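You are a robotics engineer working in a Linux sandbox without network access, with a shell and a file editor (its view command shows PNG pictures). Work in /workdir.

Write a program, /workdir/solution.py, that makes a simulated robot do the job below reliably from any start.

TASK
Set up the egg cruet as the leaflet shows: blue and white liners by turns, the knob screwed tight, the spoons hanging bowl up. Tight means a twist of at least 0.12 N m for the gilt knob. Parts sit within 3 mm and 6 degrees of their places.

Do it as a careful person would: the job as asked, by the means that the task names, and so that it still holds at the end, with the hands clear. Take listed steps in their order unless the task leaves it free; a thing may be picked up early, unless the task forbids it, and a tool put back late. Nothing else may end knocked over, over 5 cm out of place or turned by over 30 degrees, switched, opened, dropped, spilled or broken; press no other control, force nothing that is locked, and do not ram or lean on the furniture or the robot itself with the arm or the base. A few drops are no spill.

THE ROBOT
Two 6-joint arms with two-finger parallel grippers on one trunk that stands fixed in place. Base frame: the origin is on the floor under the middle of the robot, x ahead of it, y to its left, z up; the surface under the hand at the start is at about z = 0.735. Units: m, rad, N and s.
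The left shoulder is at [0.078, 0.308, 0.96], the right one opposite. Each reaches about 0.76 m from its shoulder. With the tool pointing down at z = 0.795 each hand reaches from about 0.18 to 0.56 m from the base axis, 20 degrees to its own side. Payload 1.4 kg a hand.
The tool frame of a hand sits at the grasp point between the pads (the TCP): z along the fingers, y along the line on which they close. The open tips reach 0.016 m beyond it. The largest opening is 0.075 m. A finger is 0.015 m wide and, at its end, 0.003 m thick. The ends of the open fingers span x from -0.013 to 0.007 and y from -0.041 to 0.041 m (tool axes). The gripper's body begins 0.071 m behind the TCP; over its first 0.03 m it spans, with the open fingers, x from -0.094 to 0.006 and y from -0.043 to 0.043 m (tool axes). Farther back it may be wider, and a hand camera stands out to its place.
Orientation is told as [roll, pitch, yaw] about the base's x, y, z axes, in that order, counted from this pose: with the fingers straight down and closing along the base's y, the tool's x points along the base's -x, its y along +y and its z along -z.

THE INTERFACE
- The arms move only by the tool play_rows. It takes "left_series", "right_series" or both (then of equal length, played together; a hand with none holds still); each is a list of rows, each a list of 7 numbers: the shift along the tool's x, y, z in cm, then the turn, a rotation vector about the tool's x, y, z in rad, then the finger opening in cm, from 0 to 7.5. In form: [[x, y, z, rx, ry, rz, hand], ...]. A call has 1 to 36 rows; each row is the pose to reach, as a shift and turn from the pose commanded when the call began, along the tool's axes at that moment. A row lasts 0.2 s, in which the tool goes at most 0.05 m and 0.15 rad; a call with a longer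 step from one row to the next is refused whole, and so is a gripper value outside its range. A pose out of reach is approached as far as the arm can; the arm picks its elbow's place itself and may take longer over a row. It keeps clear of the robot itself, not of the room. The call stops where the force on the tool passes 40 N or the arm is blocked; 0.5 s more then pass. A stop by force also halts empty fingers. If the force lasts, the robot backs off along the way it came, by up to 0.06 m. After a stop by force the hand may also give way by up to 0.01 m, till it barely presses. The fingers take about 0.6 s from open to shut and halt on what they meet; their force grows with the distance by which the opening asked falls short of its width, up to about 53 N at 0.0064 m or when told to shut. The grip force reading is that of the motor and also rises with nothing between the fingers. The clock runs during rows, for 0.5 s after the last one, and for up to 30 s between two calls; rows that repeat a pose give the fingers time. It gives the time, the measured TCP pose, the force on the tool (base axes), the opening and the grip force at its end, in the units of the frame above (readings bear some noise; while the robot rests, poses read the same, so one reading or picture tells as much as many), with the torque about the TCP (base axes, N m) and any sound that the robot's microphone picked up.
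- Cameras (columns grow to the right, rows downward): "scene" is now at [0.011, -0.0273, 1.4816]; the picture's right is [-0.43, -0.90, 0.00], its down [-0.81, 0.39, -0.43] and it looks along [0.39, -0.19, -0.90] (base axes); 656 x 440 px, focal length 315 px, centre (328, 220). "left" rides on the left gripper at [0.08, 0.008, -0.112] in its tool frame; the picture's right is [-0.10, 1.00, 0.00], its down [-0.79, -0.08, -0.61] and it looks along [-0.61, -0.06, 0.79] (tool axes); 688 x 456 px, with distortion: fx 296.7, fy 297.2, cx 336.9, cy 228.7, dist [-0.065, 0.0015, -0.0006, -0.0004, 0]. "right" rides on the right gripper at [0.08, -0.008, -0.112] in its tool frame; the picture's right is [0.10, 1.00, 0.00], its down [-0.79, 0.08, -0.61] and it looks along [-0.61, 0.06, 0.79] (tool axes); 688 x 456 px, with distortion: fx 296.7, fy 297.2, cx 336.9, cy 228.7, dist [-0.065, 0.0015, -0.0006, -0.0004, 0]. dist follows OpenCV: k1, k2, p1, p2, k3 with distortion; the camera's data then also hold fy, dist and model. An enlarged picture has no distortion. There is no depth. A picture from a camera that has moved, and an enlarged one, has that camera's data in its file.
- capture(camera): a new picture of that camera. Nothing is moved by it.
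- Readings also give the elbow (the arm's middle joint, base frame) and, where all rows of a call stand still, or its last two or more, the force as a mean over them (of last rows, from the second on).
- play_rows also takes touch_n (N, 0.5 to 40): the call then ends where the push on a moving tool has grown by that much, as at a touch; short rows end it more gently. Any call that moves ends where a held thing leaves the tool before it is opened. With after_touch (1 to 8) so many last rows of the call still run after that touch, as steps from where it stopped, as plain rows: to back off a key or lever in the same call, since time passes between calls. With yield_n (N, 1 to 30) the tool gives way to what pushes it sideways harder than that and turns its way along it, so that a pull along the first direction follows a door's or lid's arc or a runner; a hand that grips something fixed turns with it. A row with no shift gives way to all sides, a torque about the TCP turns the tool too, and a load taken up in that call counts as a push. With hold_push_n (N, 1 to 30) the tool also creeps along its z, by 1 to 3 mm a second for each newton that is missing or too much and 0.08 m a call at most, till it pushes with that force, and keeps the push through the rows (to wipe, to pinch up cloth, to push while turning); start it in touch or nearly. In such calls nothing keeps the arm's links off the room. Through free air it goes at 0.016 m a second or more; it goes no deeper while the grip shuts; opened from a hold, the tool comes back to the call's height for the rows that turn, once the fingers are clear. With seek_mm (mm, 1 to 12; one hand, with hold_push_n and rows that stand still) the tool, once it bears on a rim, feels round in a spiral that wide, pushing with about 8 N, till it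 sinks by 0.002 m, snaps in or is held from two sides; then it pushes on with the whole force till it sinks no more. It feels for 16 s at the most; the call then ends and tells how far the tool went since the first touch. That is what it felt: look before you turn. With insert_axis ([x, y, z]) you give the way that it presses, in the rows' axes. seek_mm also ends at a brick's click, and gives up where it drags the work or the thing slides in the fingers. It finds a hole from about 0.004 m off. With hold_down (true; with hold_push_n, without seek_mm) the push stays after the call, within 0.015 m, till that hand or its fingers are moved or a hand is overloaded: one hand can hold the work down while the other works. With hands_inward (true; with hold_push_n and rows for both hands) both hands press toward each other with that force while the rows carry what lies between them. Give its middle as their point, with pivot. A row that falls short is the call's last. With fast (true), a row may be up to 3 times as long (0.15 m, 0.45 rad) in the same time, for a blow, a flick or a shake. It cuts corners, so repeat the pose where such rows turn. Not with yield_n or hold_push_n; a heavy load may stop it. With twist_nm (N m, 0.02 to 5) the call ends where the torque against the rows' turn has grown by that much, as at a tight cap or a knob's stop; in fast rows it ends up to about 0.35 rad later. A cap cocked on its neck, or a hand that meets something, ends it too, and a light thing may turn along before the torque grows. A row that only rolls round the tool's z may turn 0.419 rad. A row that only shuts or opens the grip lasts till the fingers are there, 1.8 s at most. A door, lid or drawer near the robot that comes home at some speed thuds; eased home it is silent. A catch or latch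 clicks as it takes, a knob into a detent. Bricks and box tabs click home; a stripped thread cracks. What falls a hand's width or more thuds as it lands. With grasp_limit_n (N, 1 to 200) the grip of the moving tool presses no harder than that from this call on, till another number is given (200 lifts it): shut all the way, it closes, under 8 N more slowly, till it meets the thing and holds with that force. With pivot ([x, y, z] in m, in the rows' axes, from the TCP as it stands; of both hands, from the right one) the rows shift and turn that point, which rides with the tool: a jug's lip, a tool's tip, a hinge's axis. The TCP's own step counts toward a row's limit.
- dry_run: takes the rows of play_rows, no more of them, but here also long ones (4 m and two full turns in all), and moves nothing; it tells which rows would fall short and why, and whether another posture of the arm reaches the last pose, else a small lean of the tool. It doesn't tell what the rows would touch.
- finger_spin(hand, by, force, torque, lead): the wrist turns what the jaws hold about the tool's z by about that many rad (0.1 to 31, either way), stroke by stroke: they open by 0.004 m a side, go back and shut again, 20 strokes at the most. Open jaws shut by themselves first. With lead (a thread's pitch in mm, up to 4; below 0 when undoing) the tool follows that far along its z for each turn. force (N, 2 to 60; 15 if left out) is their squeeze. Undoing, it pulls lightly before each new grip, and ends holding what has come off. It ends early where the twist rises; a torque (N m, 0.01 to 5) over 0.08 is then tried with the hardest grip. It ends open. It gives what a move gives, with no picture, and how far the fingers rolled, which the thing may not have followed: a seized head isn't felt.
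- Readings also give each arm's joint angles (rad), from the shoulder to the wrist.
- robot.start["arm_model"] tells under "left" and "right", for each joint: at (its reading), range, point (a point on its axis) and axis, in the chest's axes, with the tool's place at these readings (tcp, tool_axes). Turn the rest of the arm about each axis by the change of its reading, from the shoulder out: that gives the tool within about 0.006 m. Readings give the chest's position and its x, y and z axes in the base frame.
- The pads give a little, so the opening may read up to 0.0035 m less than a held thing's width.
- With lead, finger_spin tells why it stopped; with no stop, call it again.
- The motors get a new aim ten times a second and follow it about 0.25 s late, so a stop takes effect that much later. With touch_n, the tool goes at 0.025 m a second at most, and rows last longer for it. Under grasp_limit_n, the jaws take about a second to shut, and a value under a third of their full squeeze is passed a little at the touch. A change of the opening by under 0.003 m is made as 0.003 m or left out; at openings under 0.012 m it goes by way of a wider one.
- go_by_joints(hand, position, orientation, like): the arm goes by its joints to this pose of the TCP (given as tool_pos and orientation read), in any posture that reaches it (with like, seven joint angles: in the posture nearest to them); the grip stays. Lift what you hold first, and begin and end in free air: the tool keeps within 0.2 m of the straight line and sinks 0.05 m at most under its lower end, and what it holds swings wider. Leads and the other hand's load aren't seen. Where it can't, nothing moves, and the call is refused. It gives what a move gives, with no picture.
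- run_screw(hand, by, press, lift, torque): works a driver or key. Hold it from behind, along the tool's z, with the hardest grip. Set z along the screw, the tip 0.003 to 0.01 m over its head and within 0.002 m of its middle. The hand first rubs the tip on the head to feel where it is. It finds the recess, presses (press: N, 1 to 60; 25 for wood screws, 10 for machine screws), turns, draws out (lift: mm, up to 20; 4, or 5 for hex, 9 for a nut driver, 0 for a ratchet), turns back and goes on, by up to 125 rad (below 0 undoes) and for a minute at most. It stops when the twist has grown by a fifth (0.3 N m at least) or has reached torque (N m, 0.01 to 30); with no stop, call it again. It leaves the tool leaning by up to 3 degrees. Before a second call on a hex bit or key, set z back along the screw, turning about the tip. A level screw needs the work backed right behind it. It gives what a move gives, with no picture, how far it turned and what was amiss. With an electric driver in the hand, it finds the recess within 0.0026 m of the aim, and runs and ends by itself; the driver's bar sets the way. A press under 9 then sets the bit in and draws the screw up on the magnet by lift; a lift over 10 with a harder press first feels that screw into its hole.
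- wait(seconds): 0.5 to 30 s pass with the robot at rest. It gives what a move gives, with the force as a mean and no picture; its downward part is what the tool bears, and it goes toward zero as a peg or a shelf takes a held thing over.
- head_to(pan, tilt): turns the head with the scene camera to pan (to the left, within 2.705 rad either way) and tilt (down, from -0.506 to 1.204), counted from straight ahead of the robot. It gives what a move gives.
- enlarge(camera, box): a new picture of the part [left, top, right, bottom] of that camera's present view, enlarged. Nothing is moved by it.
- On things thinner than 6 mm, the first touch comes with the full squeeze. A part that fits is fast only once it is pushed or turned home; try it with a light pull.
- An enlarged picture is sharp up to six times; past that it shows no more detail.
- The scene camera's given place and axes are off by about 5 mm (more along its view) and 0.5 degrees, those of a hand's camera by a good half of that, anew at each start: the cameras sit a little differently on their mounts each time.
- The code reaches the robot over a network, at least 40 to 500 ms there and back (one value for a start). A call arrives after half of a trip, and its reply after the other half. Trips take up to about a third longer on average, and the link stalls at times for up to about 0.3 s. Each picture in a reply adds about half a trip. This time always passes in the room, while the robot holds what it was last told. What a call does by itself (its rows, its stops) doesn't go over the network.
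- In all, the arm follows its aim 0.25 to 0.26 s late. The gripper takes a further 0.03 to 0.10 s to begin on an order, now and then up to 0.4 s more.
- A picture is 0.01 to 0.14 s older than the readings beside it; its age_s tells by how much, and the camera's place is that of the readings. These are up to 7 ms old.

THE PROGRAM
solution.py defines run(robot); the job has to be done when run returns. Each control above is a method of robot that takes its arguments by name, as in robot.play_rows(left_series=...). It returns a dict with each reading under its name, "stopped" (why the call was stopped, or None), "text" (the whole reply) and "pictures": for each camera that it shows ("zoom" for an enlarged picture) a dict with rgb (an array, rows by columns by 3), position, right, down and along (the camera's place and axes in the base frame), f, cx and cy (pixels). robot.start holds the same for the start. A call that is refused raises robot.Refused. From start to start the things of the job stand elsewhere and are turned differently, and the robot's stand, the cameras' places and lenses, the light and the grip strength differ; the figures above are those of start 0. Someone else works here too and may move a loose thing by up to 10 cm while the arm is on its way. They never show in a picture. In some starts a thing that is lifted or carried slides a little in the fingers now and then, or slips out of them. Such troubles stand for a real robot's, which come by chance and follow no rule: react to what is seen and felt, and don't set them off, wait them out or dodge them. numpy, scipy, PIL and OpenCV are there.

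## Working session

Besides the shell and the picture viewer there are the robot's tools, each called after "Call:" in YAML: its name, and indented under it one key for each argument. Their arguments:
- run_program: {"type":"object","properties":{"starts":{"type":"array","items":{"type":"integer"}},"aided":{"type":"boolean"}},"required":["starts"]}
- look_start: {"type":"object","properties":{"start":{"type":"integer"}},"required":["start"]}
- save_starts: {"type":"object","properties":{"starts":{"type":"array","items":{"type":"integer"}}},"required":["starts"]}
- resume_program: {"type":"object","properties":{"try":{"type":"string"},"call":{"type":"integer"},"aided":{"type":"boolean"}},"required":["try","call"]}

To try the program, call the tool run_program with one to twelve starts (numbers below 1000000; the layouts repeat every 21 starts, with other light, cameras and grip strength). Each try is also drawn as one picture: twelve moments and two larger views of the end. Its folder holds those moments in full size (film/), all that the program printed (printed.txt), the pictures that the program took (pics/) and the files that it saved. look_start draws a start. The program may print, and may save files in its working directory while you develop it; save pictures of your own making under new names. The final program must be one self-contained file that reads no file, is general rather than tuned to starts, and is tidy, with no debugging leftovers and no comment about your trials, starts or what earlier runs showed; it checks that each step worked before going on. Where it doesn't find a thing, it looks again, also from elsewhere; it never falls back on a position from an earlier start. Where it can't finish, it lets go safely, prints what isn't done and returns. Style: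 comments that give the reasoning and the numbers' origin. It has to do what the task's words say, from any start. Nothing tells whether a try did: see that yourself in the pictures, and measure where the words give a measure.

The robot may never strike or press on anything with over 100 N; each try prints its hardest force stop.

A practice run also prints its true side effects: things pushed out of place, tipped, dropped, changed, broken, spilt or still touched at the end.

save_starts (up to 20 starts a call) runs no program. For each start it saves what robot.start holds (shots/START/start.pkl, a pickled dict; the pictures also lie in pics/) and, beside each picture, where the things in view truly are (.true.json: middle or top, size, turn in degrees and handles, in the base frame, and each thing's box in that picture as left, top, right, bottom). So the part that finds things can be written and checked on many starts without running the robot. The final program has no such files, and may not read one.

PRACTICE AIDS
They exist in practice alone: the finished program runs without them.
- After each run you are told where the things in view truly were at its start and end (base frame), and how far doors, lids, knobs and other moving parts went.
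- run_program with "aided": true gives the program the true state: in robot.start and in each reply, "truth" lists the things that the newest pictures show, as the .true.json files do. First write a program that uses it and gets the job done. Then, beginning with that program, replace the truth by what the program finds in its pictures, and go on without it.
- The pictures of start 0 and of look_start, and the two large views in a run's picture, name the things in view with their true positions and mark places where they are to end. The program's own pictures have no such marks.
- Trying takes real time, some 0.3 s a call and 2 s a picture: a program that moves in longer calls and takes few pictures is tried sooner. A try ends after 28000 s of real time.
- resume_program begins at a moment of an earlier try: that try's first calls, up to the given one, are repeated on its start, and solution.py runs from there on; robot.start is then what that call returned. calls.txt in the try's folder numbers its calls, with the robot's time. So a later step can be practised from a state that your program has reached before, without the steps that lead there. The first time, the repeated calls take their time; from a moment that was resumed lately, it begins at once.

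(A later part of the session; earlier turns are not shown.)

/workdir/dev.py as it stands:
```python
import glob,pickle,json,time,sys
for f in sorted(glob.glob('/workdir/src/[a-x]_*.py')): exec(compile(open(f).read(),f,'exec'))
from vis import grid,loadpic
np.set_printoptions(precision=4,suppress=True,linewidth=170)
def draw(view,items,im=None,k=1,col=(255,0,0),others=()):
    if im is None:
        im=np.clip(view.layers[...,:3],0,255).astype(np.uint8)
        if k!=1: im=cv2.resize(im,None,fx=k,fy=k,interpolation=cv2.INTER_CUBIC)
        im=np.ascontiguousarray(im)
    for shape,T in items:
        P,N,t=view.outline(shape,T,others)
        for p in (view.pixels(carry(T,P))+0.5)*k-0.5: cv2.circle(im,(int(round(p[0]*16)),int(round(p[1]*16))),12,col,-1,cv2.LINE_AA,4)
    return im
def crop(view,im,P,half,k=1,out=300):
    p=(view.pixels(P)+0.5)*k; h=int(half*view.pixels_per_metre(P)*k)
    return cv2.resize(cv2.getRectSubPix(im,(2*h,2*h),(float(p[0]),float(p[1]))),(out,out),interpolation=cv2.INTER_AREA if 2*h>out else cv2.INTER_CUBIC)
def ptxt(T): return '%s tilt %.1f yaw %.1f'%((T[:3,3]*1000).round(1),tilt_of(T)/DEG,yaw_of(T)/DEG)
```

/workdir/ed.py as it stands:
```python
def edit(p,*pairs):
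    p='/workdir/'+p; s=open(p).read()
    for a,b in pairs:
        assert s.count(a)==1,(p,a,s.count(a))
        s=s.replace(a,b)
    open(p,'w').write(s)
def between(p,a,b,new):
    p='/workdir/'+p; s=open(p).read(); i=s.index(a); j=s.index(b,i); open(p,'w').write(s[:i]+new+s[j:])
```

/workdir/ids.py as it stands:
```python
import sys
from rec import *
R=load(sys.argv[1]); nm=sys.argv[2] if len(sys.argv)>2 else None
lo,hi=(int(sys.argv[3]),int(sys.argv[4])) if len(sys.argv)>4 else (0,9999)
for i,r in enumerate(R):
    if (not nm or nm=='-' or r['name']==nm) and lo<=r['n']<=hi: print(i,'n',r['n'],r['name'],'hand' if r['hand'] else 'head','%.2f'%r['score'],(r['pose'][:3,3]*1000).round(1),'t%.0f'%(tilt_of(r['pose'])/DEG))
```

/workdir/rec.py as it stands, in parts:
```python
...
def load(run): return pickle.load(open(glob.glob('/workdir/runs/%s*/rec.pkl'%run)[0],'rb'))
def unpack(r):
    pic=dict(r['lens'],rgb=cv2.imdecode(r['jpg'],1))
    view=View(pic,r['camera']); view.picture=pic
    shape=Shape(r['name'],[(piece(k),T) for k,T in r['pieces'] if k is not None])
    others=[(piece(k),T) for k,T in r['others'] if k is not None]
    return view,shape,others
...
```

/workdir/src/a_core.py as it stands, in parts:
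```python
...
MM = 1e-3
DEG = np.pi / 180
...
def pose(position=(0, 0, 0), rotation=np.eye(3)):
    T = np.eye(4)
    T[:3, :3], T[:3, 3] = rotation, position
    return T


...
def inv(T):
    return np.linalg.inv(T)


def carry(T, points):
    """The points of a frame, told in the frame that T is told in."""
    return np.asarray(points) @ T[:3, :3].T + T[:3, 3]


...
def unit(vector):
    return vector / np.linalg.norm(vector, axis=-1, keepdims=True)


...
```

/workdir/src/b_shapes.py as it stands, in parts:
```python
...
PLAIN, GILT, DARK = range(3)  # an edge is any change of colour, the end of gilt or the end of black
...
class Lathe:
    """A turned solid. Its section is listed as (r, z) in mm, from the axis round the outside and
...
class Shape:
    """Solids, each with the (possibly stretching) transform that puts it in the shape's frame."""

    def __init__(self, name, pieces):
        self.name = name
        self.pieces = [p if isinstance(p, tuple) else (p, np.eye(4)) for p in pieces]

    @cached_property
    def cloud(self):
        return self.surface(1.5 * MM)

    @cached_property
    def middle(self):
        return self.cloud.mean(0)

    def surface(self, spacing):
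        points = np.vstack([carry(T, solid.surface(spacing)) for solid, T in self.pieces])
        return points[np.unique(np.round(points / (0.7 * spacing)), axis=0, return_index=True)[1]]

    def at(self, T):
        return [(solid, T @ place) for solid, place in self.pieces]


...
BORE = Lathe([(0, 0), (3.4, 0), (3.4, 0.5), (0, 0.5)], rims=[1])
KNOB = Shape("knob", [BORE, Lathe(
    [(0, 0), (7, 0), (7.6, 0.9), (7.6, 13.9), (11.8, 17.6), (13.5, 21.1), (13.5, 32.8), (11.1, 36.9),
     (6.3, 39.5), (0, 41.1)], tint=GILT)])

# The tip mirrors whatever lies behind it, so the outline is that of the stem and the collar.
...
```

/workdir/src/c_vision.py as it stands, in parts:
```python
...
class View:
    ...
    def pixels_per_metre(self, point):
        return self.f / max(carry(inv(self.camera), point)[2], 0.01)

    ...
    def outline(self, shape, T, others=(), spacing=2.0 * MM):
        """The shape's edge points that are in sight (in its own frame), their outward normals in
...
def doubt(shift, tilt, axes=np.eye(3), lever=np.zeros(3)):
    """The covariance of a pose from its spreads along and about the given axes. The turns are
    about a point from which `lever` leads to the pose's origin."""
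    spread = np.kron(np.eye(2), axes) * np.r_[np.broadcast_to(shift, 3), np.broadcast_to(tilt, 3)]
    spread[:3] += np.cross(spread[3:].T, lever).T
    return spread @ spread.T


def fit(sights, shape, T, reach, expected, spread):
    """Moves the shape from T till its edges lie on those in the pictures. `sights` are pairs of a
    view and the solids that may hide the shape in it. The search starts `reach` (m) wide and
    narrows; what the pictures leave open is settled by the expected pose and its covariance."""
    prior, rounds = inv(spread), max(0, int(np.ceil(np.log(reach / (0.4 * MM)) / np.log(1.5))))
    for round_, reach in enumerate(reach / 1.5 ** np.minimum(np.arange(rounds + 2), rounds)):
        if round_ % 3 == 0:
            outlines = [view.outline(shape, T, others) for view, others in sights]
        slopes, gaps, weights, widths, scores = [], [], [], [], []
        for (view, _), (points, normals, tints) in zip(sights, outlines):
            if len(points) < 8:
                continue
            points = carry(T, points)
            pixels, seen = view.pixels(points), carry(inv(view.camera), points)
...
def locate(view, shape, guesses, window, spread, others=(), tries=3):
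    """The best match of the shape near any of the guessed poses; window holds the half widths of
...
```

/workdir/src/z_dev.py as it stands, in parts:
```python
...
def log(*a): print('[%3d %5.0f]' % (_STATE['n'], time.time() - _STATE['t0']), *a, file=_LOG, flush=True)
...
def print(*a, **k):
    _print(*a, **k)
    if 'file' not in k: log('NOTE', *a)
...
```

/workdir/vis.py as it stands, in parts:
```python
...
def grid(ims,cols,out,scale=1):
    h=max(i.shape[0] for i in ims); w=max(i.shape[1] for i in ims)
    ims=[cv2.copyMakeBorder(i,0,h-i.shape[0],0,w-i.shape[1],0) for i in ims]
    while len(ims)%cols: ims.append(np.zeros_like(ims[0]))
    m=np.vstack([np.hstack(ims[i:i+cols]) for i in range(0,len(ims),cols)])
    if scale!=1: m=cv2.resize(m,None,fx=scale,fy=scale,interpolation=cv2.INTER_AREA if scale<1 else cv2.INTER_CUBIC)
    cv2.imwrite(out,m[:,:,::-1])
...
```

```bash
cd /workdir && python ids.py 023_start4 knob 100 200; python ids.py 023_start3 knob 90 104;  python ids.py 023_start3 knob 150 215
```

```text
69 n 107 knob hand 0.53 [ 426.  -202.   878.4] t6
70 n 107 knob hand 0.30 [ 422.1 -203.1  883.1] t1
77 n 113 knob hand 0.53 [ 426.8 -204.3  872.7] t5
78 n 113 knob hand 0.32 [ 424.9 -204.9  876. ] t1
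80 n 120 knob hand 0.54 [ 425.8 -204.7  863.3] t2
83 n 128 knob hand 0.61 [ 423.  -196.1  861.1] t14
85 n 137 knob hand 0.47 [ 422.7 -197.6  865.1] t15
86 n 137 knob hand 0.00 [ 422.2 -203.4  749. ] t0
87 n 137 knob hand 0.00 [ 400.3 -203.4  762.5] t90
88 n 137 knob hand 0.00 [ 401.9 -194.2  762.5] t90
95 n 148 knob hand 0.51 [ 426.5 -203.   883.8] t12
96 n 148 knob hand 0.22 [ 414.8 -208.1  884.2] t16
98 n 159 knob hand 0.27 [419.5  36.7 778.9] t65
99 n 159 knob hand 0.26 [423.6  29.9 780.1] t66
101 n 167 knob head 0.03 [ 429.5 -206.5  864.7] t12
102 n 168 knob head 0.47 [382.6  -1.5 745.3] t2
103 n 168 knob head 0.57 [407.4  17.7 759.6] t90
104 n 168 knob head 0.58 [408.6  17.7 757. ] t90
105 n 170 knob hand 0.27 [408.5  23.4 762.3] t91
106 n 170 knob hand 0.26 [408.4  25.9 760.6] t91
107 n 170 knob hand 0.25 [389.6   3.4 735.4] t0
108 n 170 knob hand 0.30 [366.6 -10.9 761.9] t89
109 n 170 knob hand 0.34 [372.8 -13.6 759.8] t89
111 n 177 knob head 0.03 [ 430.  -197.2  866.5] t12
112 n 178 knob head 0.36 [383.8  -1.8 744.2] t1
113 n 178 knob head 0.58 [407.2  17.6 760.1] t90
114 n 178 knob head 0.58 [406.8  17.6 760.7] t90
115 n 180 knob hand 0.26 [410.   26.3 758.8] t90
116 n 180 knob hand 0.25 [406.9  25.5 761.4] t90
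117 n 180 knob hand 0.26 [389.9   4.8 734.5] t0
118 n 180 knob hand 0.32 [366.  -10.1 761.9] t89
119 n 180 knob hand 0.30 [371.3 -15.6 762.6] t91
121 n 187 knob head 0.03 [ 430.2 -197.2  866.6] t13
122 n 188 knob head 0.45 [383.3  -1.7 745.4] t1
123 n 188 knob head 0.54 [407.3  17.6 759.8] t90
124 n 188 knob head 0.58 [408.6  17.6 757. ] t90
125 n 190 knob hand 0.28 [418.8  34.7 745.3] t90
126 n 190 knob hand 0.27 [418.9  34.7 745.2] t90
127 n 190 knob hand 0.27 [390.    5.4 733.9] t1
128 n 190 knob hand 0.33 [368.   -7.  759.2] t89
129 n 190 knob hand 0.29 [368.1   3.2 755.4] t89
131 n 197 knob head 0.03 [ 426.5 -197.7  870.8] t13
132 n 198 knob head 0.39 [383.4  -1.5 744.8] t0
133 n 198 knob head 0.58 [407.4  17.6 759.7] t90
134 n 198 knob head 0.60 [406.   17.7 762.6] t90
135 n 200 knob hand 0.31 [406.8  23.7 762.1] t90
136 n 200 knob hand 0.31 [406.7  23.7 762.1] t90
137 n 200 knob hand 0.25 [386.9   3.4 736.8] t1
138 n 200 knob hand 0.35 [368.7 -15.5 762.8] t89
139 n 200 knob hand 0.37 [366.  -12.4 762.9] t90
61 n 95 knob hand 0.04 [ 524.4 -361.4  746.7] t92
62 n 95 knob hand 0.06 [ 524.3 -369.4  742. ] t93
63 n 95 knob hand 0.03 [ 559.4 -354.6  751.9] t0
64 n 95 knob hand 0.02 [ 579.8 -348.8  756.7] t90
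65 n 95 knob hand 0.03 [ 577.9 -354.7  755.3] t90
67 n 103 knob head 0.45 [ 533.1 -404.2  741.6] t1
68 n 103 knob head 0.60 [ 517.9 -402.8  755. ] t91
69 n 103 knob head 0.63 [ 518.6 -403.7  753.4] t92
70 n 104 knob head 0.15 [ 548.4 -409.3  741.4] t1
71 n 104 knob head 0.45 [ 569.7 -410.2  755.2] t90
72 n 104 knob head 0.43 [ 569.  -421.6  754.3] t91
112 n 155 knob hand 0.58 [370.3 -50.5 853.9] t7
114 n 164 knob hand 0.38 [368.5 -51.5 860.5] t8
115 n 164 knob hand 0.00 [370.6 -52.9 744.8] t0
116 n 164 knob hand 0.00 [348.6 -52.9 758.3] t90
117 n 164 knob hand 0.00 [350.3 -43.6 758.3] t90
124 n 175 knob hand 0.49 [383.6 -45.7 877.5] t22
125 n 175 knob hand 0.26 [377.7 -52.3 878.5] t8
132 n 181 knob hand 0.49 [379.5 -49.2 878.8] t22
133 n 181 knob hand 0.18 [376.2 -57.1 875. ] t8
135 n 193 knob hand 0.52 [384.1 195.5 777.8] t67
136 n 193 knob hand 0.41 [387.2 190.9 778.4] t67
138 n 202 knob head 0.03 [380.4 -52.1 868.2] t1
139 n 203 knob head 0.46 [366.1 177.7 740.1] t1
140 n 203 knob head 0.63 [389.3 199.3 756. ] t90
141 n 203 knob head 0.64 [386.8 200.4 758. ] t90
142 n 206 knob hand 0.26 [388.4 203.6 757.4] t90
143 n 206 knob hand 0.32 [389.3 201.2 758.3] t90
144 n 206 knob hand 0.26 [368.8 180.1 733.4] t1
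145 n 206 knob hand 0.35 [382.1 209.9 755.1] t91
146 n 206 knob hand 0.33 [382.1 209.9 755.4] t91
148 n 214 knob head 0.03 [380.3 -54.9 868.1] t1
149 n 215 knob head 0.43 [366.3 177.8 740. ] t1
150 n 215 knob head 0.64 [389.4 199.3 755.9] t90
151 n 215 knob head 0.63 [388.  198.6 758.8] t90
```

```bash
cd /workdir && python rec.py 023_start4 83r 83 105r 105 104r 104
```

```text
(no output)
```

View /workdir/pics/r.png

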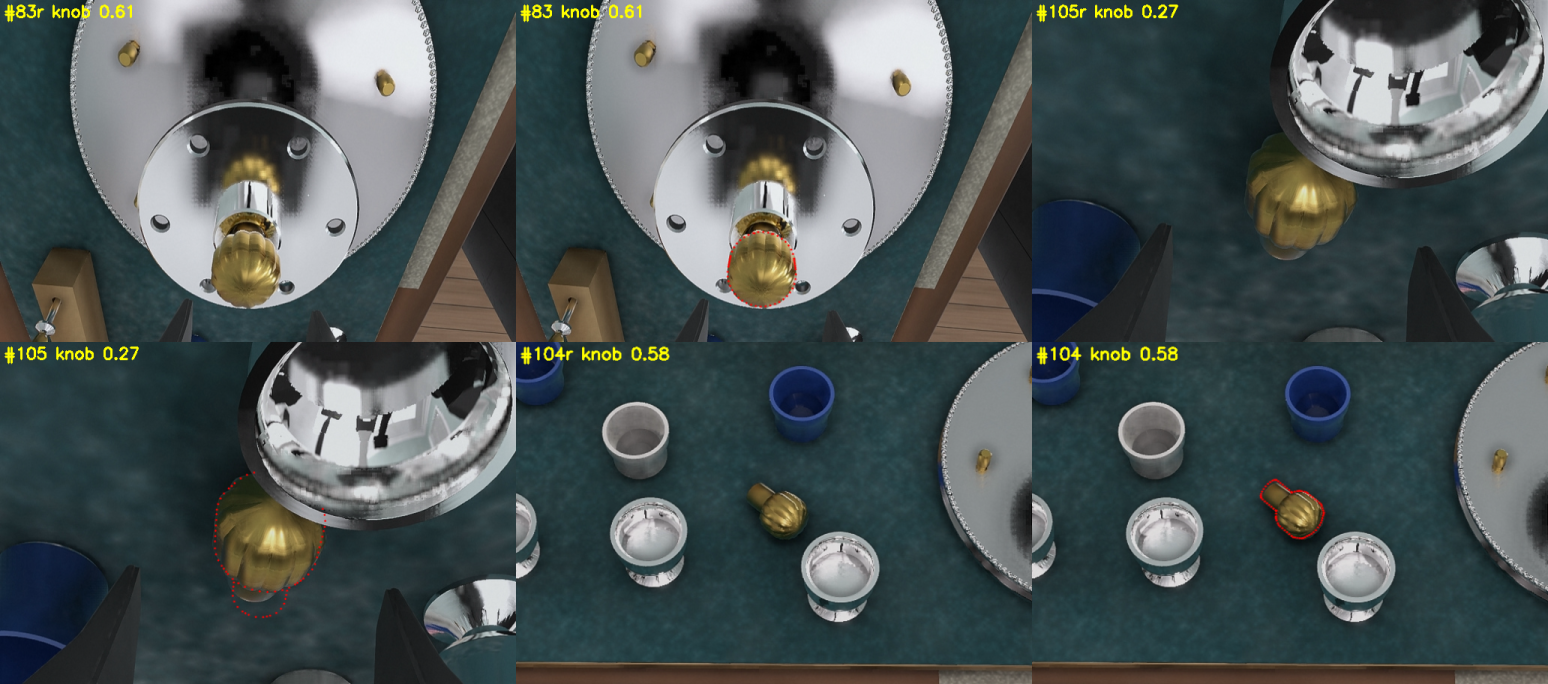

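```bash
cd /workdir && cat dev.py | head -60; cat t13.py; ls runs/023_start3; for r in 019_start12 019_start14 019_start3 019_start4 020_start3 020_start4 021_start3 021_start4 022_start12 022_start14 022_start3 022_start4 023_start12 023_start14 023_start3 023_start4; do python - <<EOF
from rec import *
R=load('$r'); from collections import Counter
print('$r',Counter((r['tag'],r['hand']) for r in R if r['name']=='knob'))
EOF
done
```

```text
import glob,pickle,json,time,sys
for f in sorted(glob.glob('/workdir/src/[a-x]_*.py')): exec(compile(open(f).read(),f,'exec'))
from vis import grid,loadpic
np.set_printoptions(precision=4,suppress=True,linewidth=170)
def draw(view,items,im=None,k=1,col=(255,0,0),others=()):
    if im is None:
        im=np.clip(view.layers[...,:3],0,255).astype(np.uint8)
        if k!=1: im=cv2.resize(im,None,fx=k,fy=k,interpolation=cv2.INTER_CUBIC)
        im=np.ascontiguousarray(im)
    for shape,T in items:
        P,N,t=view.outline(shape,T,others)
        for p in (view.pixels(carry(T,P))+0.5)*k-0.5: cv2.circle(im,(int(round(p[0]*16)),int(round(p[1]*16))),12,col,-1,cv2.LINE_AA,4)
    return im
def crop(view,im,P,half,k=1,out=300):
    p=(view.pixels(P)+0.5)*k; h=int(half*view.pixels_per_metre(P)*k)
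    return cv2.resize(cv2.getRectSubPix(im,(2*h,2*h),(float(p[0]),float(p[1]))),(out,out),interpolation=cv2.INTER_AREA if 2*h>out else cv2.INTER_CUBIC)
def ptxt(T): return '%s tilt %.1f yaw %.1f'%((T[:3,3]*1000).round(1),tilt_of(T)/DEG,yaw_of(T)/DEG)
from dev import *
import rec
ims=[]
for run in ('022_start3','022_start4','022_start12','022_start14','019_start3','019_start4','017_start4'):
    seen=[]
    for r in rec.load(run):
        if r['name']=='knob' and r['pose'][2,3]<0.78 and r['tag']!='seat' and not any(h==r['hand'] and flat(p-r['pose'][:3,3])<0.03 for h,p in seen):
            v,_,ot=rec.unpack(r); ot=[o for o in ot if o[0] is not None]; c=carry(r['pose'],KNOB.middle); c[2]=0.743; seen.append((r['hand'],r['pose'][:3,3]))
            W=[shifted(T,c) for T in ways_to_rest(KNOB,False)]; sp=doubt([0.01,0.01,0.004],0.15); t0=time.time()
            up=locate(v,KNOB,W[:1],(0.012,0.012,0.008),sp,ot,2); ly=locate_part(v,KNOB,W[1:],(0.012,0.012,0.008),sp,ot,4); m=max(up,ly,key=lambda m:m.score)
            g=v.colours(v.pixels(carry(m.pose,KNOB.cloud[::7]))[None])[0][:,3]
            print(len(ims),run,r['hand'],'was %.2f up %.2f lying %.2f t%.0f z%.0f'%(r['score'],up.score,ly.score,tilt_of(ly.pose)/DEG,carry(m.pose,[0,0,0.027])[2]*1000),np.percentile(g,[35,50,65]).round(2),'vis %.2f'%(len(v.outline(KNOB,m.pose,ot)[0])/max(1,len(v.outline(KNOB,m.pose)[0]))),'%.1fs'%(time.time()-t0))
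            k=300/(0.056*v.pixels_per_metre(m.pose[:3,3])); im=draw(v,[(KNOB,m.pose)],k=k,others=ot); ims+=[crop(v,im,carry(m.pose,[0,0,0.02]),0.028,k,220)]
grid(ims,7,'pics/r.png')
calls.txt
film
film.png
lag.pkl
log.txt
pics
printed.txt
rec.pkl
solution.py
019_start12 Counter({('seat', np.False_): 9, (None, np.False_): 2})
019_start14 Counter({('take', np.True_): 6, ('seat', np.True_): 3, (None, np.False_): 2, ('take', np.False_): 2})
019_start3 Counter({('seat', np.True_): 19, ('take', np.True_): 3, (None, np.False_): 1, ('take', np.False_): 1})
019_start4 Counter({('seat', np.True_): 19, (None, np.False_): 2, ('take', np.True_): 1})
020_start3 Counter()
020_start4 Counter()
021_start3 Counter({(None, np.False_): 1})
021_start4 Counter({(None, np.False_): 2})
022_start12 Counter({('screw', np.True_): 18, ('seat', np.True_): 5, ('take', np.True_): 3, (None, np.False_): 1, ('take', np.False_): 1})
022_start14 Counter({('screw', np.True_): 18, ('seat', np.True_): 8, ('take', np.True_): 4, (None, np.False_): 1, ('take', np.False_): 1})
022_start3 Counter({('take', np.True_): 8, ('take', np.False_): 7, (None, np.False_): 1})
022_start4 Counter({('take', np.True_): 28, ('seat', np.True_): 8, (None, np.False_): 3, ('take', np.False_): 3, ('seat', np.False_): 1})
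023_start12 Counter({('seat', np.True_): 73, ('take', np.True_): 34, ('seat', np.False_): 30, ('screw', np.True_): 9, ('take', np.False_): 7, (None, np.False_): 6, ('across', True): 5})
023_start14 Counter({('take', np.True_): 257, ('take', np.False_): 46, ('seat', np.True_): 45, ('seat', np.False_): 38, ('across', True): 32, ('screw', np.True_): 12, (None, np.False_): 6})
023_start3 Counter({('take', np.True_): 187, ('take', np.False_): 94, ('seat', np.False_): 14, ('seat', np.True_): 12, ('across', True): 7, (None, np.False_): 6, ('screw', np.True_): 6})
023_start4 Counter({('take', np.True_): 48, ('take', np.False_): 28, ('seat', np.True_): 6, ('seat', np.False_): 4, (None, np.False_): 3, ('across', True): 3, ('screw', np.True_): 1})
```

```bash
cd /workdir && python - <<'EOF'
from ed import *
edit('src/a_core.py',('''    """Solids, each with the (possibly stretching) transform that puts it in the shape's frame."""

    def __init__(self, name, pieces):
        self.name = name
''','''    """Solids, each with the (possibly stretching) transform that puts it in the shape's frame.
    grain: how far the true outline may stray from theirs."""

    def __init__(self, name, pieces, grain=0.4 * MM):
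        self.name, self.grain = name, grain
'''))
edit('src/b_shapes.py',('''KNOB = Shape("knob", [BORE, Lathe(
    [(0, 0), (7, 0), (7.6, 0.9), (7.6, 13.9), (11.8, 17.6), (13.5, 21.1), (13.5, 32.8), (11.1, 36.9),
     (6.3, 39.5), (0, 41.1)], tint=GILT)])
''','''DOME = [(11.8, 17.6), (13.5, 21.1), (13.5, 32.8), (11.1, 36.9), (6.3, 39.5), (0, 41.1)]
KNOB = Shape("knob", [BORE, Lathe([(0, 0), (7, 0), (7.6, 0.9), (7.6, 13.9), *DOME], tint=GILT)],
             grain=0.9 * MM)  # it is fluted
# On the post the knob's stem stands before its own mirror image, so only the head has an outline.
KNOB_HEAD = Shape("knob", [Lathe([(0, 17.6), *DOME], tint=GILT)], KNOB.grain)
'''))
edit('src/c_vision.py',('''    prior, rounds = inv(spread), max(0, int(np.ceil(np.log(reach / (0.4 * MM)) / np.log(1.5))))
''','''    prior, rounds = inv(spread), max(0, int(np.ceil(np.log(reach / shape.grain) / np.log(1.5))))
'''))
EOF
cat > t14.py <<'EOF'
from dev import *
import rec
ims=[]
for run in ('022_start12','022_start14','023_start12','023_start14','023_start3','023_start4'):
    R=rec.load(run); out=[]
    for i,r in enumerate(R):
        if r['name']=='stand' and r['hand']: st=r['pose']
        if r['name']=='knob' and r['hand'] and len(r['guesses'])==7:
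            v,_,ot=rec.unpack(r); ot=[o for o in ot if o[0] is not None]
            T=st@pose([0,0,0.094])
            m=locate(v,KNOB_HEAD,[T],(0,0,0.008),doubt([0.5*MM,0.5*MM,6*MM],[0.015,0.015,0.1]),ot)
            f=locate(v,KNOB_HEAD,[T],(0.012,0.012,0.012),doubt(5*MM,0.02),ot)
            d=carry(inv(st)@m.pose,[0,0,0.028])-[0,0,0.028]
            print(run,i,r['n'],r['tag'],'%.2f'%m.score,(d*1000).round(1),'| free %.2f'%f.score,((carry(inv(st)@f.pose,[0,0,0.028])-[0,0,0.028])*1000).round(1), 'slant %.0f'%(np.arccos(unit(v.camera[:3,3]-T[:3,3])[2])/DEG))
            if i%3==0 or m.score<0.55:
                k=300/(0.07*v.pixels_per_metre(m.pose[:3,3])); im=draw(v,[(KNOB_HEAD,m.pose)],k=k,others=ot); im=crop(v,im,carry(m.pose,[0,0,0.02]),0.035,k,190); cv2.putText(im,'%s %d'%(run[2:].replace('_start','/'),i),(2,14),0,0.5,(255,255,0),1); ims.append(im)
grid(ims[:40],8,'pics/r.png')
EOF
python t14.py
```

```text
Traceback (most recent call last):
  File "<stdin>", line 2, in <module>
  File "/workdir/ed.py", line 4, in edit
    assert s.count(a)==1,(p,a,s.count(a))
           ^^^^^^^^^^^^^
AssertionError: ('/workdir/src/a_core.py', '    """Solids, each with the (possibly stretching) transform that puts it in the shape\'s frame."""\n\n    def __init__(self, name, pieces):\n        self.name = name\n', 0)
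Traceback (most recent call last):
  File "/workdir/t14.py", line 11, in <module>
    m=locate(v,KNOB_HEAD,[T],(0,0,0.008),doubt([0.5*MM,0.5*MM,6*MM],[0.015,0.015,0.1]),ot)
               ^^^^^^^^^
NameError: name 'KNOB_HEAD' is not defined
```

View /workdir/pics/r.png

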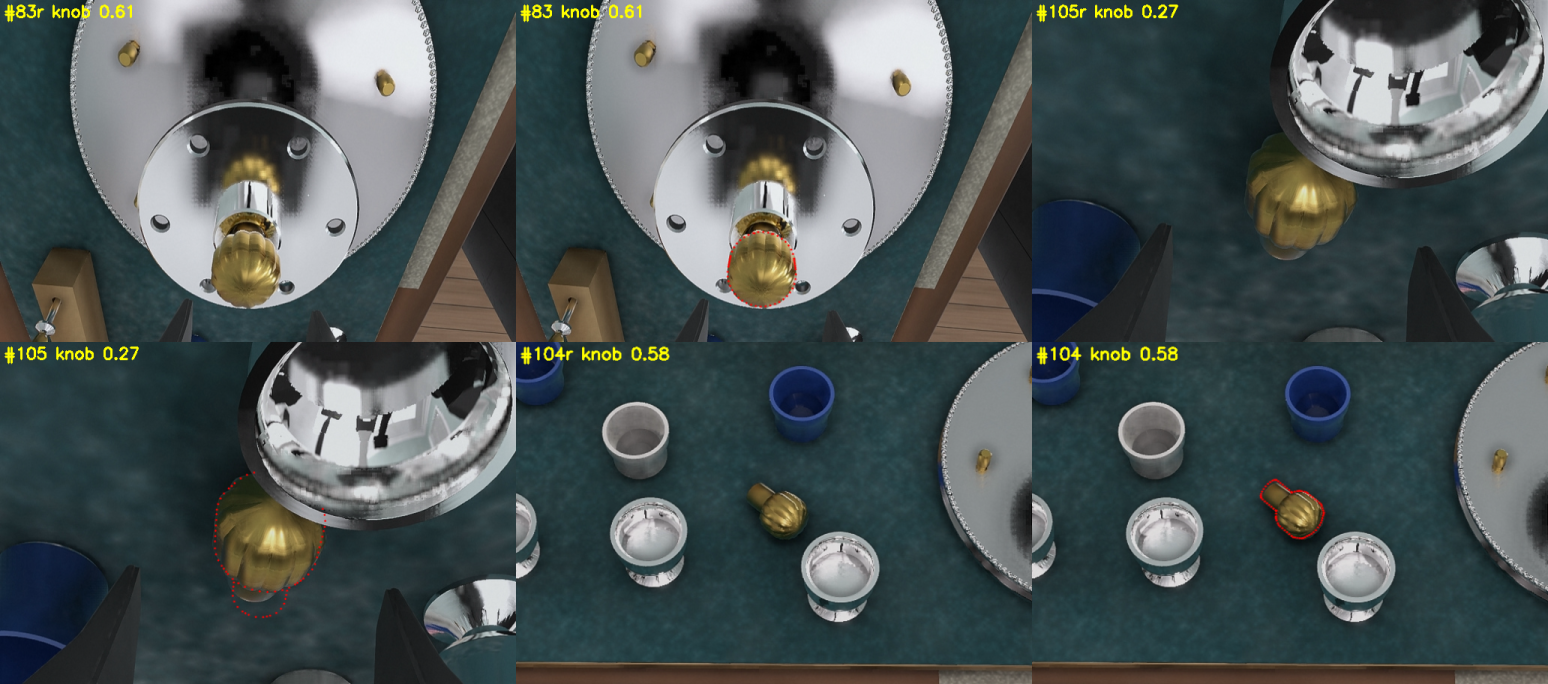

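```bash
cd /workdir && python - <<'EOF'
from ed import *
edit('src/b_shapes.py',('''    """Solids, each with the (possibly stretching) transform that puts it in the shape's frame."""

    def __init__(self, name, pieces):
        self.name = name
''','''    """Solids, each with the (possibly stretching) transform that puts it in the shape's frame.
    grain: how far the true outline may stray from theirs."""

    def __init__(self, name, pieces, grain=0.4 * MM):
        self.name, self.grain = name, grain
'''))
edit('src/b_shapes.py',('''KNOB = Shape("knob", [BORE, Lathe(
    [(0, 0), (7, 0), (7.6, 0.9), (7.6, 13.9), (11.8, 17.6), (13.5, 21.1), (13.5, 32.8), (11.1, 36.9),
     (6.3, 39.5), (0, 41.1)], tint=GILT)])
''','''DOME = [(11.8, 17.6), (13.5, 21.1), (13.5, 32.8), (11.1, 36.9), (6.3, 39.5), (0, 41.1)]
KNOB = Shape("knob", [BORE, Lathe([(0, 0), (7, 0), (7.6, 0.9), (7.6, 13.9), *DOME], tint=GILT)],
             grain=0.9 * MM)  # it is fluted
# On the post the knob's stem stands before its own mirror image, so only the head has an outline.
KNOB_HEAD = Shape("knob", [Lathe([(0, 17.6), *DOME], tint=GILT)], KNOB.grain)
'''))
edit('src/c_vision.py',('''    prior, rounds = inv(spread), max(0, int(np.ceil(np.log(reach / (0.4 * MM)) / np.log(1.5))))
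''','''    prior, rounds = inv(spread), max(0, int(np.ceil(np.log(reach / shape.grain) / np.log(1.5))))
'''))
EOF
python t14.py
```

```text
022_start12 70 131 seat 0.42 [-0.2  0.5 96.8] | free 0.57 [ 1.   3.2 95.7] slant 61
022_start12 73 138 screw 0.60 [ 0.1  0.5 95.5] | free 0.65 [-0.4  1.8 93.7] slant 32
022_start12 75 144 screw 0.51 [-0.3  0.5 97.7] | free 0.57 [-0.8  2.1 96. ] slant 37
022_start12 77 150 screw 0.54 [-0.1 -0.  96.5] | free 0.57 [-1.   1.8 93.4] slant 38
022_start12 79 156 screw 0.50 [-0.1  0.1 95.9] | free 0.54 [-1.7  3.5 90.6] slant 37
022_start12 81 162 screw 0.57 [-0.3  0.  95.9] | free 0.63 [-1.2  2.9 91.1] slant 37
022_start12 83 168 screw 0.58 [-0.1 -0.  95.4] | free 0.59 [-1.2  2.8 90.4] slant 37
022_start12 85 174 screw 0.50 [-0.2  0.1 94.7] | free 0.60 [-0.9  2.  91.5] slant 37
022_start12 87 180 screw 0.60 [ 0.   0.3 94.1] | free 0.57 [-1.   3.3 89.2] slant 37
022_start12 89 186 screw 0.57 [-0.2  0.1 93.8] | free 0.59 [-1.3  3.8 88.5] slant 37
022_start12 91 192 screw 0.51 [-0.4  0.3 94.9] | free 0.62 [-1.8  4.1 89.3] slant 37
022_start12 93 198 screw 0.53 [-0.3 -0.2 93.3] | free 0.55 [-1.4  3.8 87.7] slant 39
022_start12 95 204 screw 0.50 [-0.5  0.1 94. ] | free 0.53 [-2.1  6.1 85.9] slant 38
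022_start12 97 210 screw 0.50 [-0.4  0.2 93.8] | free 0.59 [-1.3  2.7 89.3] slant 38
022_start12 99 216 screw 0.57 [-0.3 -0.2 92. ] | free 0.53 [-0.9  2.2 88.5] slant 39
022_start12 101 222 screw 0.51 [-0.3 -0.1 91.8] | free 0.55 [-0.9  1.9 88.3] slant 37
022_start12 103 228 screw 0.57 [-0.3 -0.3 85.9] | free 0.59 [-1.   1.8 88.4] slant 38
022_start12 105 242 screw 0.52 [-0.2  0.1 89.7] | free 0.57 [-0.8  2.3 87.9] slant 38
022_start12 107 248 screw 0.53 [-0.2  0.2 91. ] | free 0.59 [-1.2  2.6 87.4] slant 38
022_start14 68 135 seat 0.59 [ 0.3  0.1 96. ] | free 0.63 [ 3.8  2.4 94.8] slant 59
022_start14 76 157 seat 0.50 [-0.   0.4 96.5] | free 0.58 [ 2.3  1.9 94.1] slant 31
022_start14 79 164 screw 0.41 [ 0.   0.4 96.3] | free 0.69 [-1.1  3.8 91.9] slant 30
022_start14 81 170 screw 0.57 [ 0.3  0.4 96.5] | free 0.61 [-1.3  3.7 91.1] slant 36
022_start14 83 176 screw 0.55 [ 0.3  0.5 96.4] | free 0.54 [-1.6  4.3 89.9] slant 35
022_start14 85 182 screw 0.57 [ 0.4  0.2 96.1] | free 0.57 [-1.   3.2 91. ] slant 36
022_start14 87 188 screw 0.55 [ 0.2  0.2 95.5] | free 0.60 [-0.8  3.2 90.7] slant 35
022_start14 89 194 screw 0.40 [-0.   0.5 96.2] | free 0.57 [-2.1  7.  86.9] slant 36
022_start14 91 200 screw 0.51 [ 0.2  0.3 94.6] | free 0.59 [-1.   3.6 89.7] slant 39
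022_start14 93 206 screw 0.50 [ 0.2  0.2 94.1] | free 0.54 [-0.8  3.6 89.3] slant 36
022_start14 95 212 screw 0.51 [ 0.2  0.1 93.9] | free 0.54 [-0.7  2.6 89.6] slant 36
022_start14 97 218 screw 0.45 [-0.1  0.4 94.5] | free 0.60 [-1.6  4.9 87.7] slant 35
022_start14 99 224 screw 0.53 [ 0.1  0.1 93.4] | free 0.53 [-0.4  1.2 91.6] slant 38
022_start14 101 238 screw 0.53 [ 0.3  0.2 93.2] | free 0.59 [-0.4  2.  90.1] slant 37
022_start14 103 244 screw 0.53 [ 0.3  0.  93.3] | free 0.57 [-0.1  1.  90.5] slant 36
022_start14 105 250 screw 0.51 [ 0.2  0.3 90.6] | free 0.61 [-0.2  1.8 89.6] slant 36
022_start14 107 256 screw 0.50 [ 0.3  0.3 90.1] | free 0.57 [-0.6  2.6 88.1] slant 36
022_start14 109 262 screw 0.52 [ 0.3  0.1 89.7] | free 0.53 [-0.3  2.1 88.2] slant 36
022_start14 111 268 screw 0.50 [ 0.3  0.1 91.5] | free 0.56 [-0.6  2.8 87.1] slant 36
022_start14 113 274 screw 0.27 [ 0.1  0.5 92.2] | free 0.60 [-1.1  4.  86.8] slant 37
023_start12 113 161 seat 0.49 [-0.2  0.5 96.4] | free 0.61 [ 1.6  4.4 94.4] slant 54
023_start12 116 169 screw 0.43 [-0.5  0.4 96.5] | free 0.72 [-1.7  3.9 92.1] slant 31
023_start12 139 201 seat 0.52 [ 0.3  0.2 95.2] | free 0.62 [ 2.4  1.8 90.9] slant 23
023_start12 142 209 screw 0.51 [-0.6  0.2 96.1] | free 0.71 [-1.4  3.1 92.9] slant 32
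023_start12 144 215 screw 0.52 [-0.7  0.1 97.5] | free 0.55 [-0.9  0.7 96.9] slant 37
023_start12 146 221 screw 0.51 [-0.6  0.1 97.2] | free 0.52 [-0.7  0.6 96.6] slant 37
023_start12 148 227 screw 0.57 [-0.3 -0.  95.8] | free 0.60 [-1.1  2.3 91.9] slant 38
023_start12 150 233 screw 0.52 [-0.6 -0.  96.8] | free 0.57 [-0.8  0.7 95.8] slant 36
023_start12 152 239 screw 0.50 [-0.4  0.3 96.5] | free 0.65 [-2.   5.2 89.5] slant 37
023_start12 161 257 screw 0.57 [-0.1  0.4 93.4] | free 0.72 [-0.7  2.5 90.8] slant 31
023_start12 163 263 screw 0.58 [-0.5  0.2 95.9] | free 0.59 [-1.6  3.6 90.9] slant 37
023_start14 98 138 seat 0.57 [ 0.3 -0.  96.3] | free 0.66 [ 3.2  1.8 96.3] slant 72
023_start14 101 146 screw 0.52 [-0.3  0.5 95.4] | free 0.68 [-1.3  3.  92. ] slant 30
023_start14 166 227 seat 0.54 [ 0.4 -0.1 96.3] | free 0.63 [ 4.5  2.4 94.8] slant 56
023_start14 250 335 seat 0.50 [ 0.2 -0.  96.2] | free 0.58 [ 3.8  2.2 94.6] slant 54
023_start14 253 343 screw 0.45 [-0.4  0.3 95.5] | free 0.69 [-1.3  2.9 92.4] slant 30
023_start14 389 502 seat 0.52 [-0.  -0.5 96.3] | free 0.61 [ 2.3 -2.9 94.7] slant 52
023_start14 443 578 seat 0.52 [ 0.1  0.1 96.1] | free 0.59 [ 3.3  2.2 94.4] slant 52
023_start14 446 586 screw 0.44 [-0.6  0.2 95.9] | free 0.70 [-1.9  3.5 91.7] slant 30
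023_start14 633 705 seat 0.54 [ 0.1  0.3 96.1] | free 0.58 [ 1.8  1.3 95.3] slant 52
023_start14 636 713 screw 0.60 [-0.3  0.4 95.8] | free 0.69 [-0.9  1.9 93.6] slant 30
023_start14 638 719 screw 0.52 [-0.1  0.  96.1] | free 0.57 [-1.2  2.5 91.6] slant 35
023_start14 640 725 screw 0.55 [-0.   0.  95.9] | free 0.54 [-1.3  2.8 91. ] slant 35
023_start14 642 731 screw 0.51 [-0.   0.2 95.2] | free 0.58 [-2.   4.1 89. ] slant 35
023_start14 644 737 screw 0.52 [-0.1  0.1 95.2] | free 0.60 [-1.   2.1 92.1] slant 36
023_start14 646 743 screw 0.47 [-0.6  0.3 95.7] | free 0.61 [-1.8  2.7 92.2] slant 36
023_start14 648 749 screw 0.52 [-0.1 -0.  94.5] | free 0.60 [-1.1  2.1 91.2] slant 37
023_start14 650 755 screw 0.52 [-0.1  0.1 92.1] | free 0.61 [-0.8  1.8 90.9] slant 36
023_start14 652 761 screw 0.48 [-0.2  0.3 93.7] | free 0.61 [-1.7  3.6 88.3] slant 36
023_start3 109 147 seat 0.69 [-0.2  0.5 96.5] | free 0.68 [ 1.1  2.  96.3] slant 67
023_start3 112 155 screw 0.46 [-0.3  0.1 97. ] | free 0.73 [-2.5  3.8 91.9] slant 30
023_start3 226 307 seat 0.50 [-0.1  0.3 96.4] | free 0.53 [ 4.4  4.9 94.1] slant 57
023_start3 229 315 screw 0.66 [-0.2  0.1 96.2] | free 0.68 [-0.8  1.3 94.6] slant 30
023_start3 231 321 screw 0.54 [-0.5  0.4 97.7] | free 0.59 [-1.6  1.9 95.5] slant 35
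023_start3 233 327 screw 0.63 [-0.2 -0.  96.5] | free 0.61 [-0.1 -0.1 96.4] slant 37
023_start3 235 333 screw 0.47 [-0.2  0.  95. ] | free 0.58 [-1.5  1.9 94.8] slant 35
023_start3 237 339 screw 0.49 [-0.6  0.3 96.3] | free 0.63 [-2.   2.5 93.2] slant 36
023_start4 80 120 seat 0.59 [ 0.  -0.1 98.2] | free 0.61 [ 0.4 -0.  97.8] slant 39
023_start4 83 128 screw 0.56 [-0.1  0.4 96.4] | free 0.71 [-0.1  2.1 94.7] slant 31
```

View /workdir/pics/r.png

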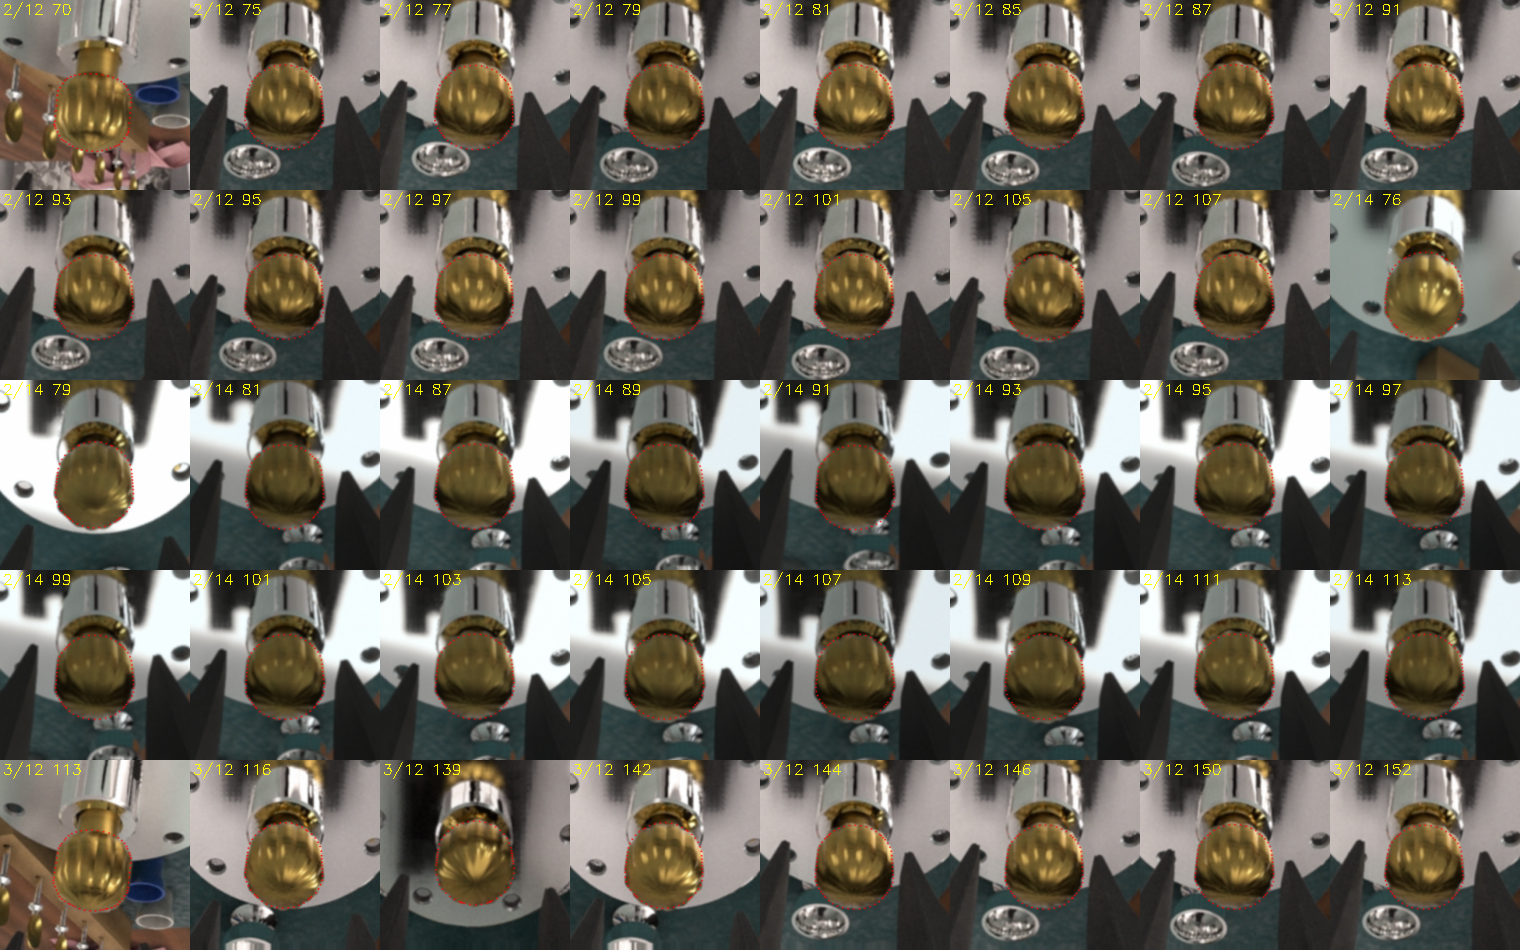

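```bash
cd /workdir && cat > t15.py <<'EOF'
from dev import *
import rec
cases=[]
for run in ('022_start12','022_start14','023_start12','023_start14','023_start3','023_start4'):
    R=rec.load(run)
    for i,r in enumerate(R):
        if r['name']=='stand' and r['hand']: st=r['pose']
        if r['name']=='knob' and r['hand'] and len(r['guesses'])==7 and (r['tag']=='seat' or not cases or cases[-1][3]=='seat' or i%5==0):
            v,_,ot=rec.unpack(r); ot=[o for o in ot if o[0] is not None]; cases.append((v,ot,st,r['tag'],run,i))
for name,D in dict(old=DOME,a=[(11.4,17.9),(13.1,21.3),(13.1,32.6),(10.8,36.6),(6.1,39.1),(0,40.7)],b=[(11.2,18.1),(12.9,21.5),(12.9,32.4),(10.6,36.4),(6.0,38.9),(0,40.5)],c=[(11.4,17.9),(13.1,21.3),(13.1,32.),(10.6,36.),(6.0,38.5),(0,40.0)]).items():
    H=Shape('knob',[Lathe([(0,D[0][1]),*D],tint=GILT)],0.9*MM); out=[]
    for v,ot,st,tag,run,i in cases:
        T=st@pose([0,0,0.094])
        m=locate(v,H,[T],(0,0,0.008),doubt([0.5*MM,0.5*MM,6*MM],[0.015,0.015,0.1]),ot)
        f=locate(v,H,[T],(0.012,0.012,0.012),doubt(5*MM,0.02),ot)
        d=carry(inv(st)@m.pose,[0,0,0.028])-[0,0,0.028]; e=(f.pose-m.pose)[:3,3]@unit(m.pose[:3,3]-v.camera[:3,3])
        out.append((tag=='seat',m.score,f.score,d[2]*1000,e*1000))
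    out=np.array(out); s=out[:,0]>0
    print(name,'seat',out[s,1:].mean(0).round(2),out[s,1:].std(0).round(2),'screw',out[~s,1:].mean(0).round(2),out[~s,1:].std(0).round(2),out[:,1].min().round(2))
EOF
python t15.py
```

```text
old seat [ 0.54  0.61 96.38  3.78] [0.06 0.04 0.62 1.49] screw [ 0.52  0.63 95.14  4.05] [0.06 0.07 1.96 2.12] 0.41
a seat [ 0.6   0.63 96.95 -1.16] [0.05 0.04 0.34 1.39] screw [ 0.64  0.65 95.69  0.24] [0.06 0.06 2.18 1.83] 0.49
b seat [ 0.55  0.64 97.2  -3.53] [0.05 0.05 0.4  1.67] screw [ 0.6   0.66 96.07 -2.51] [0.08 0.06 2.24 1.37] 0.44
c seat [ 0.6   0.65 97.53 -2.64] [0.05 0.05 0.39 1.88] screw [ 0.64  0.67 96.29 -0.75] [0.05 0.05 2.25 1.52] 0.51
```

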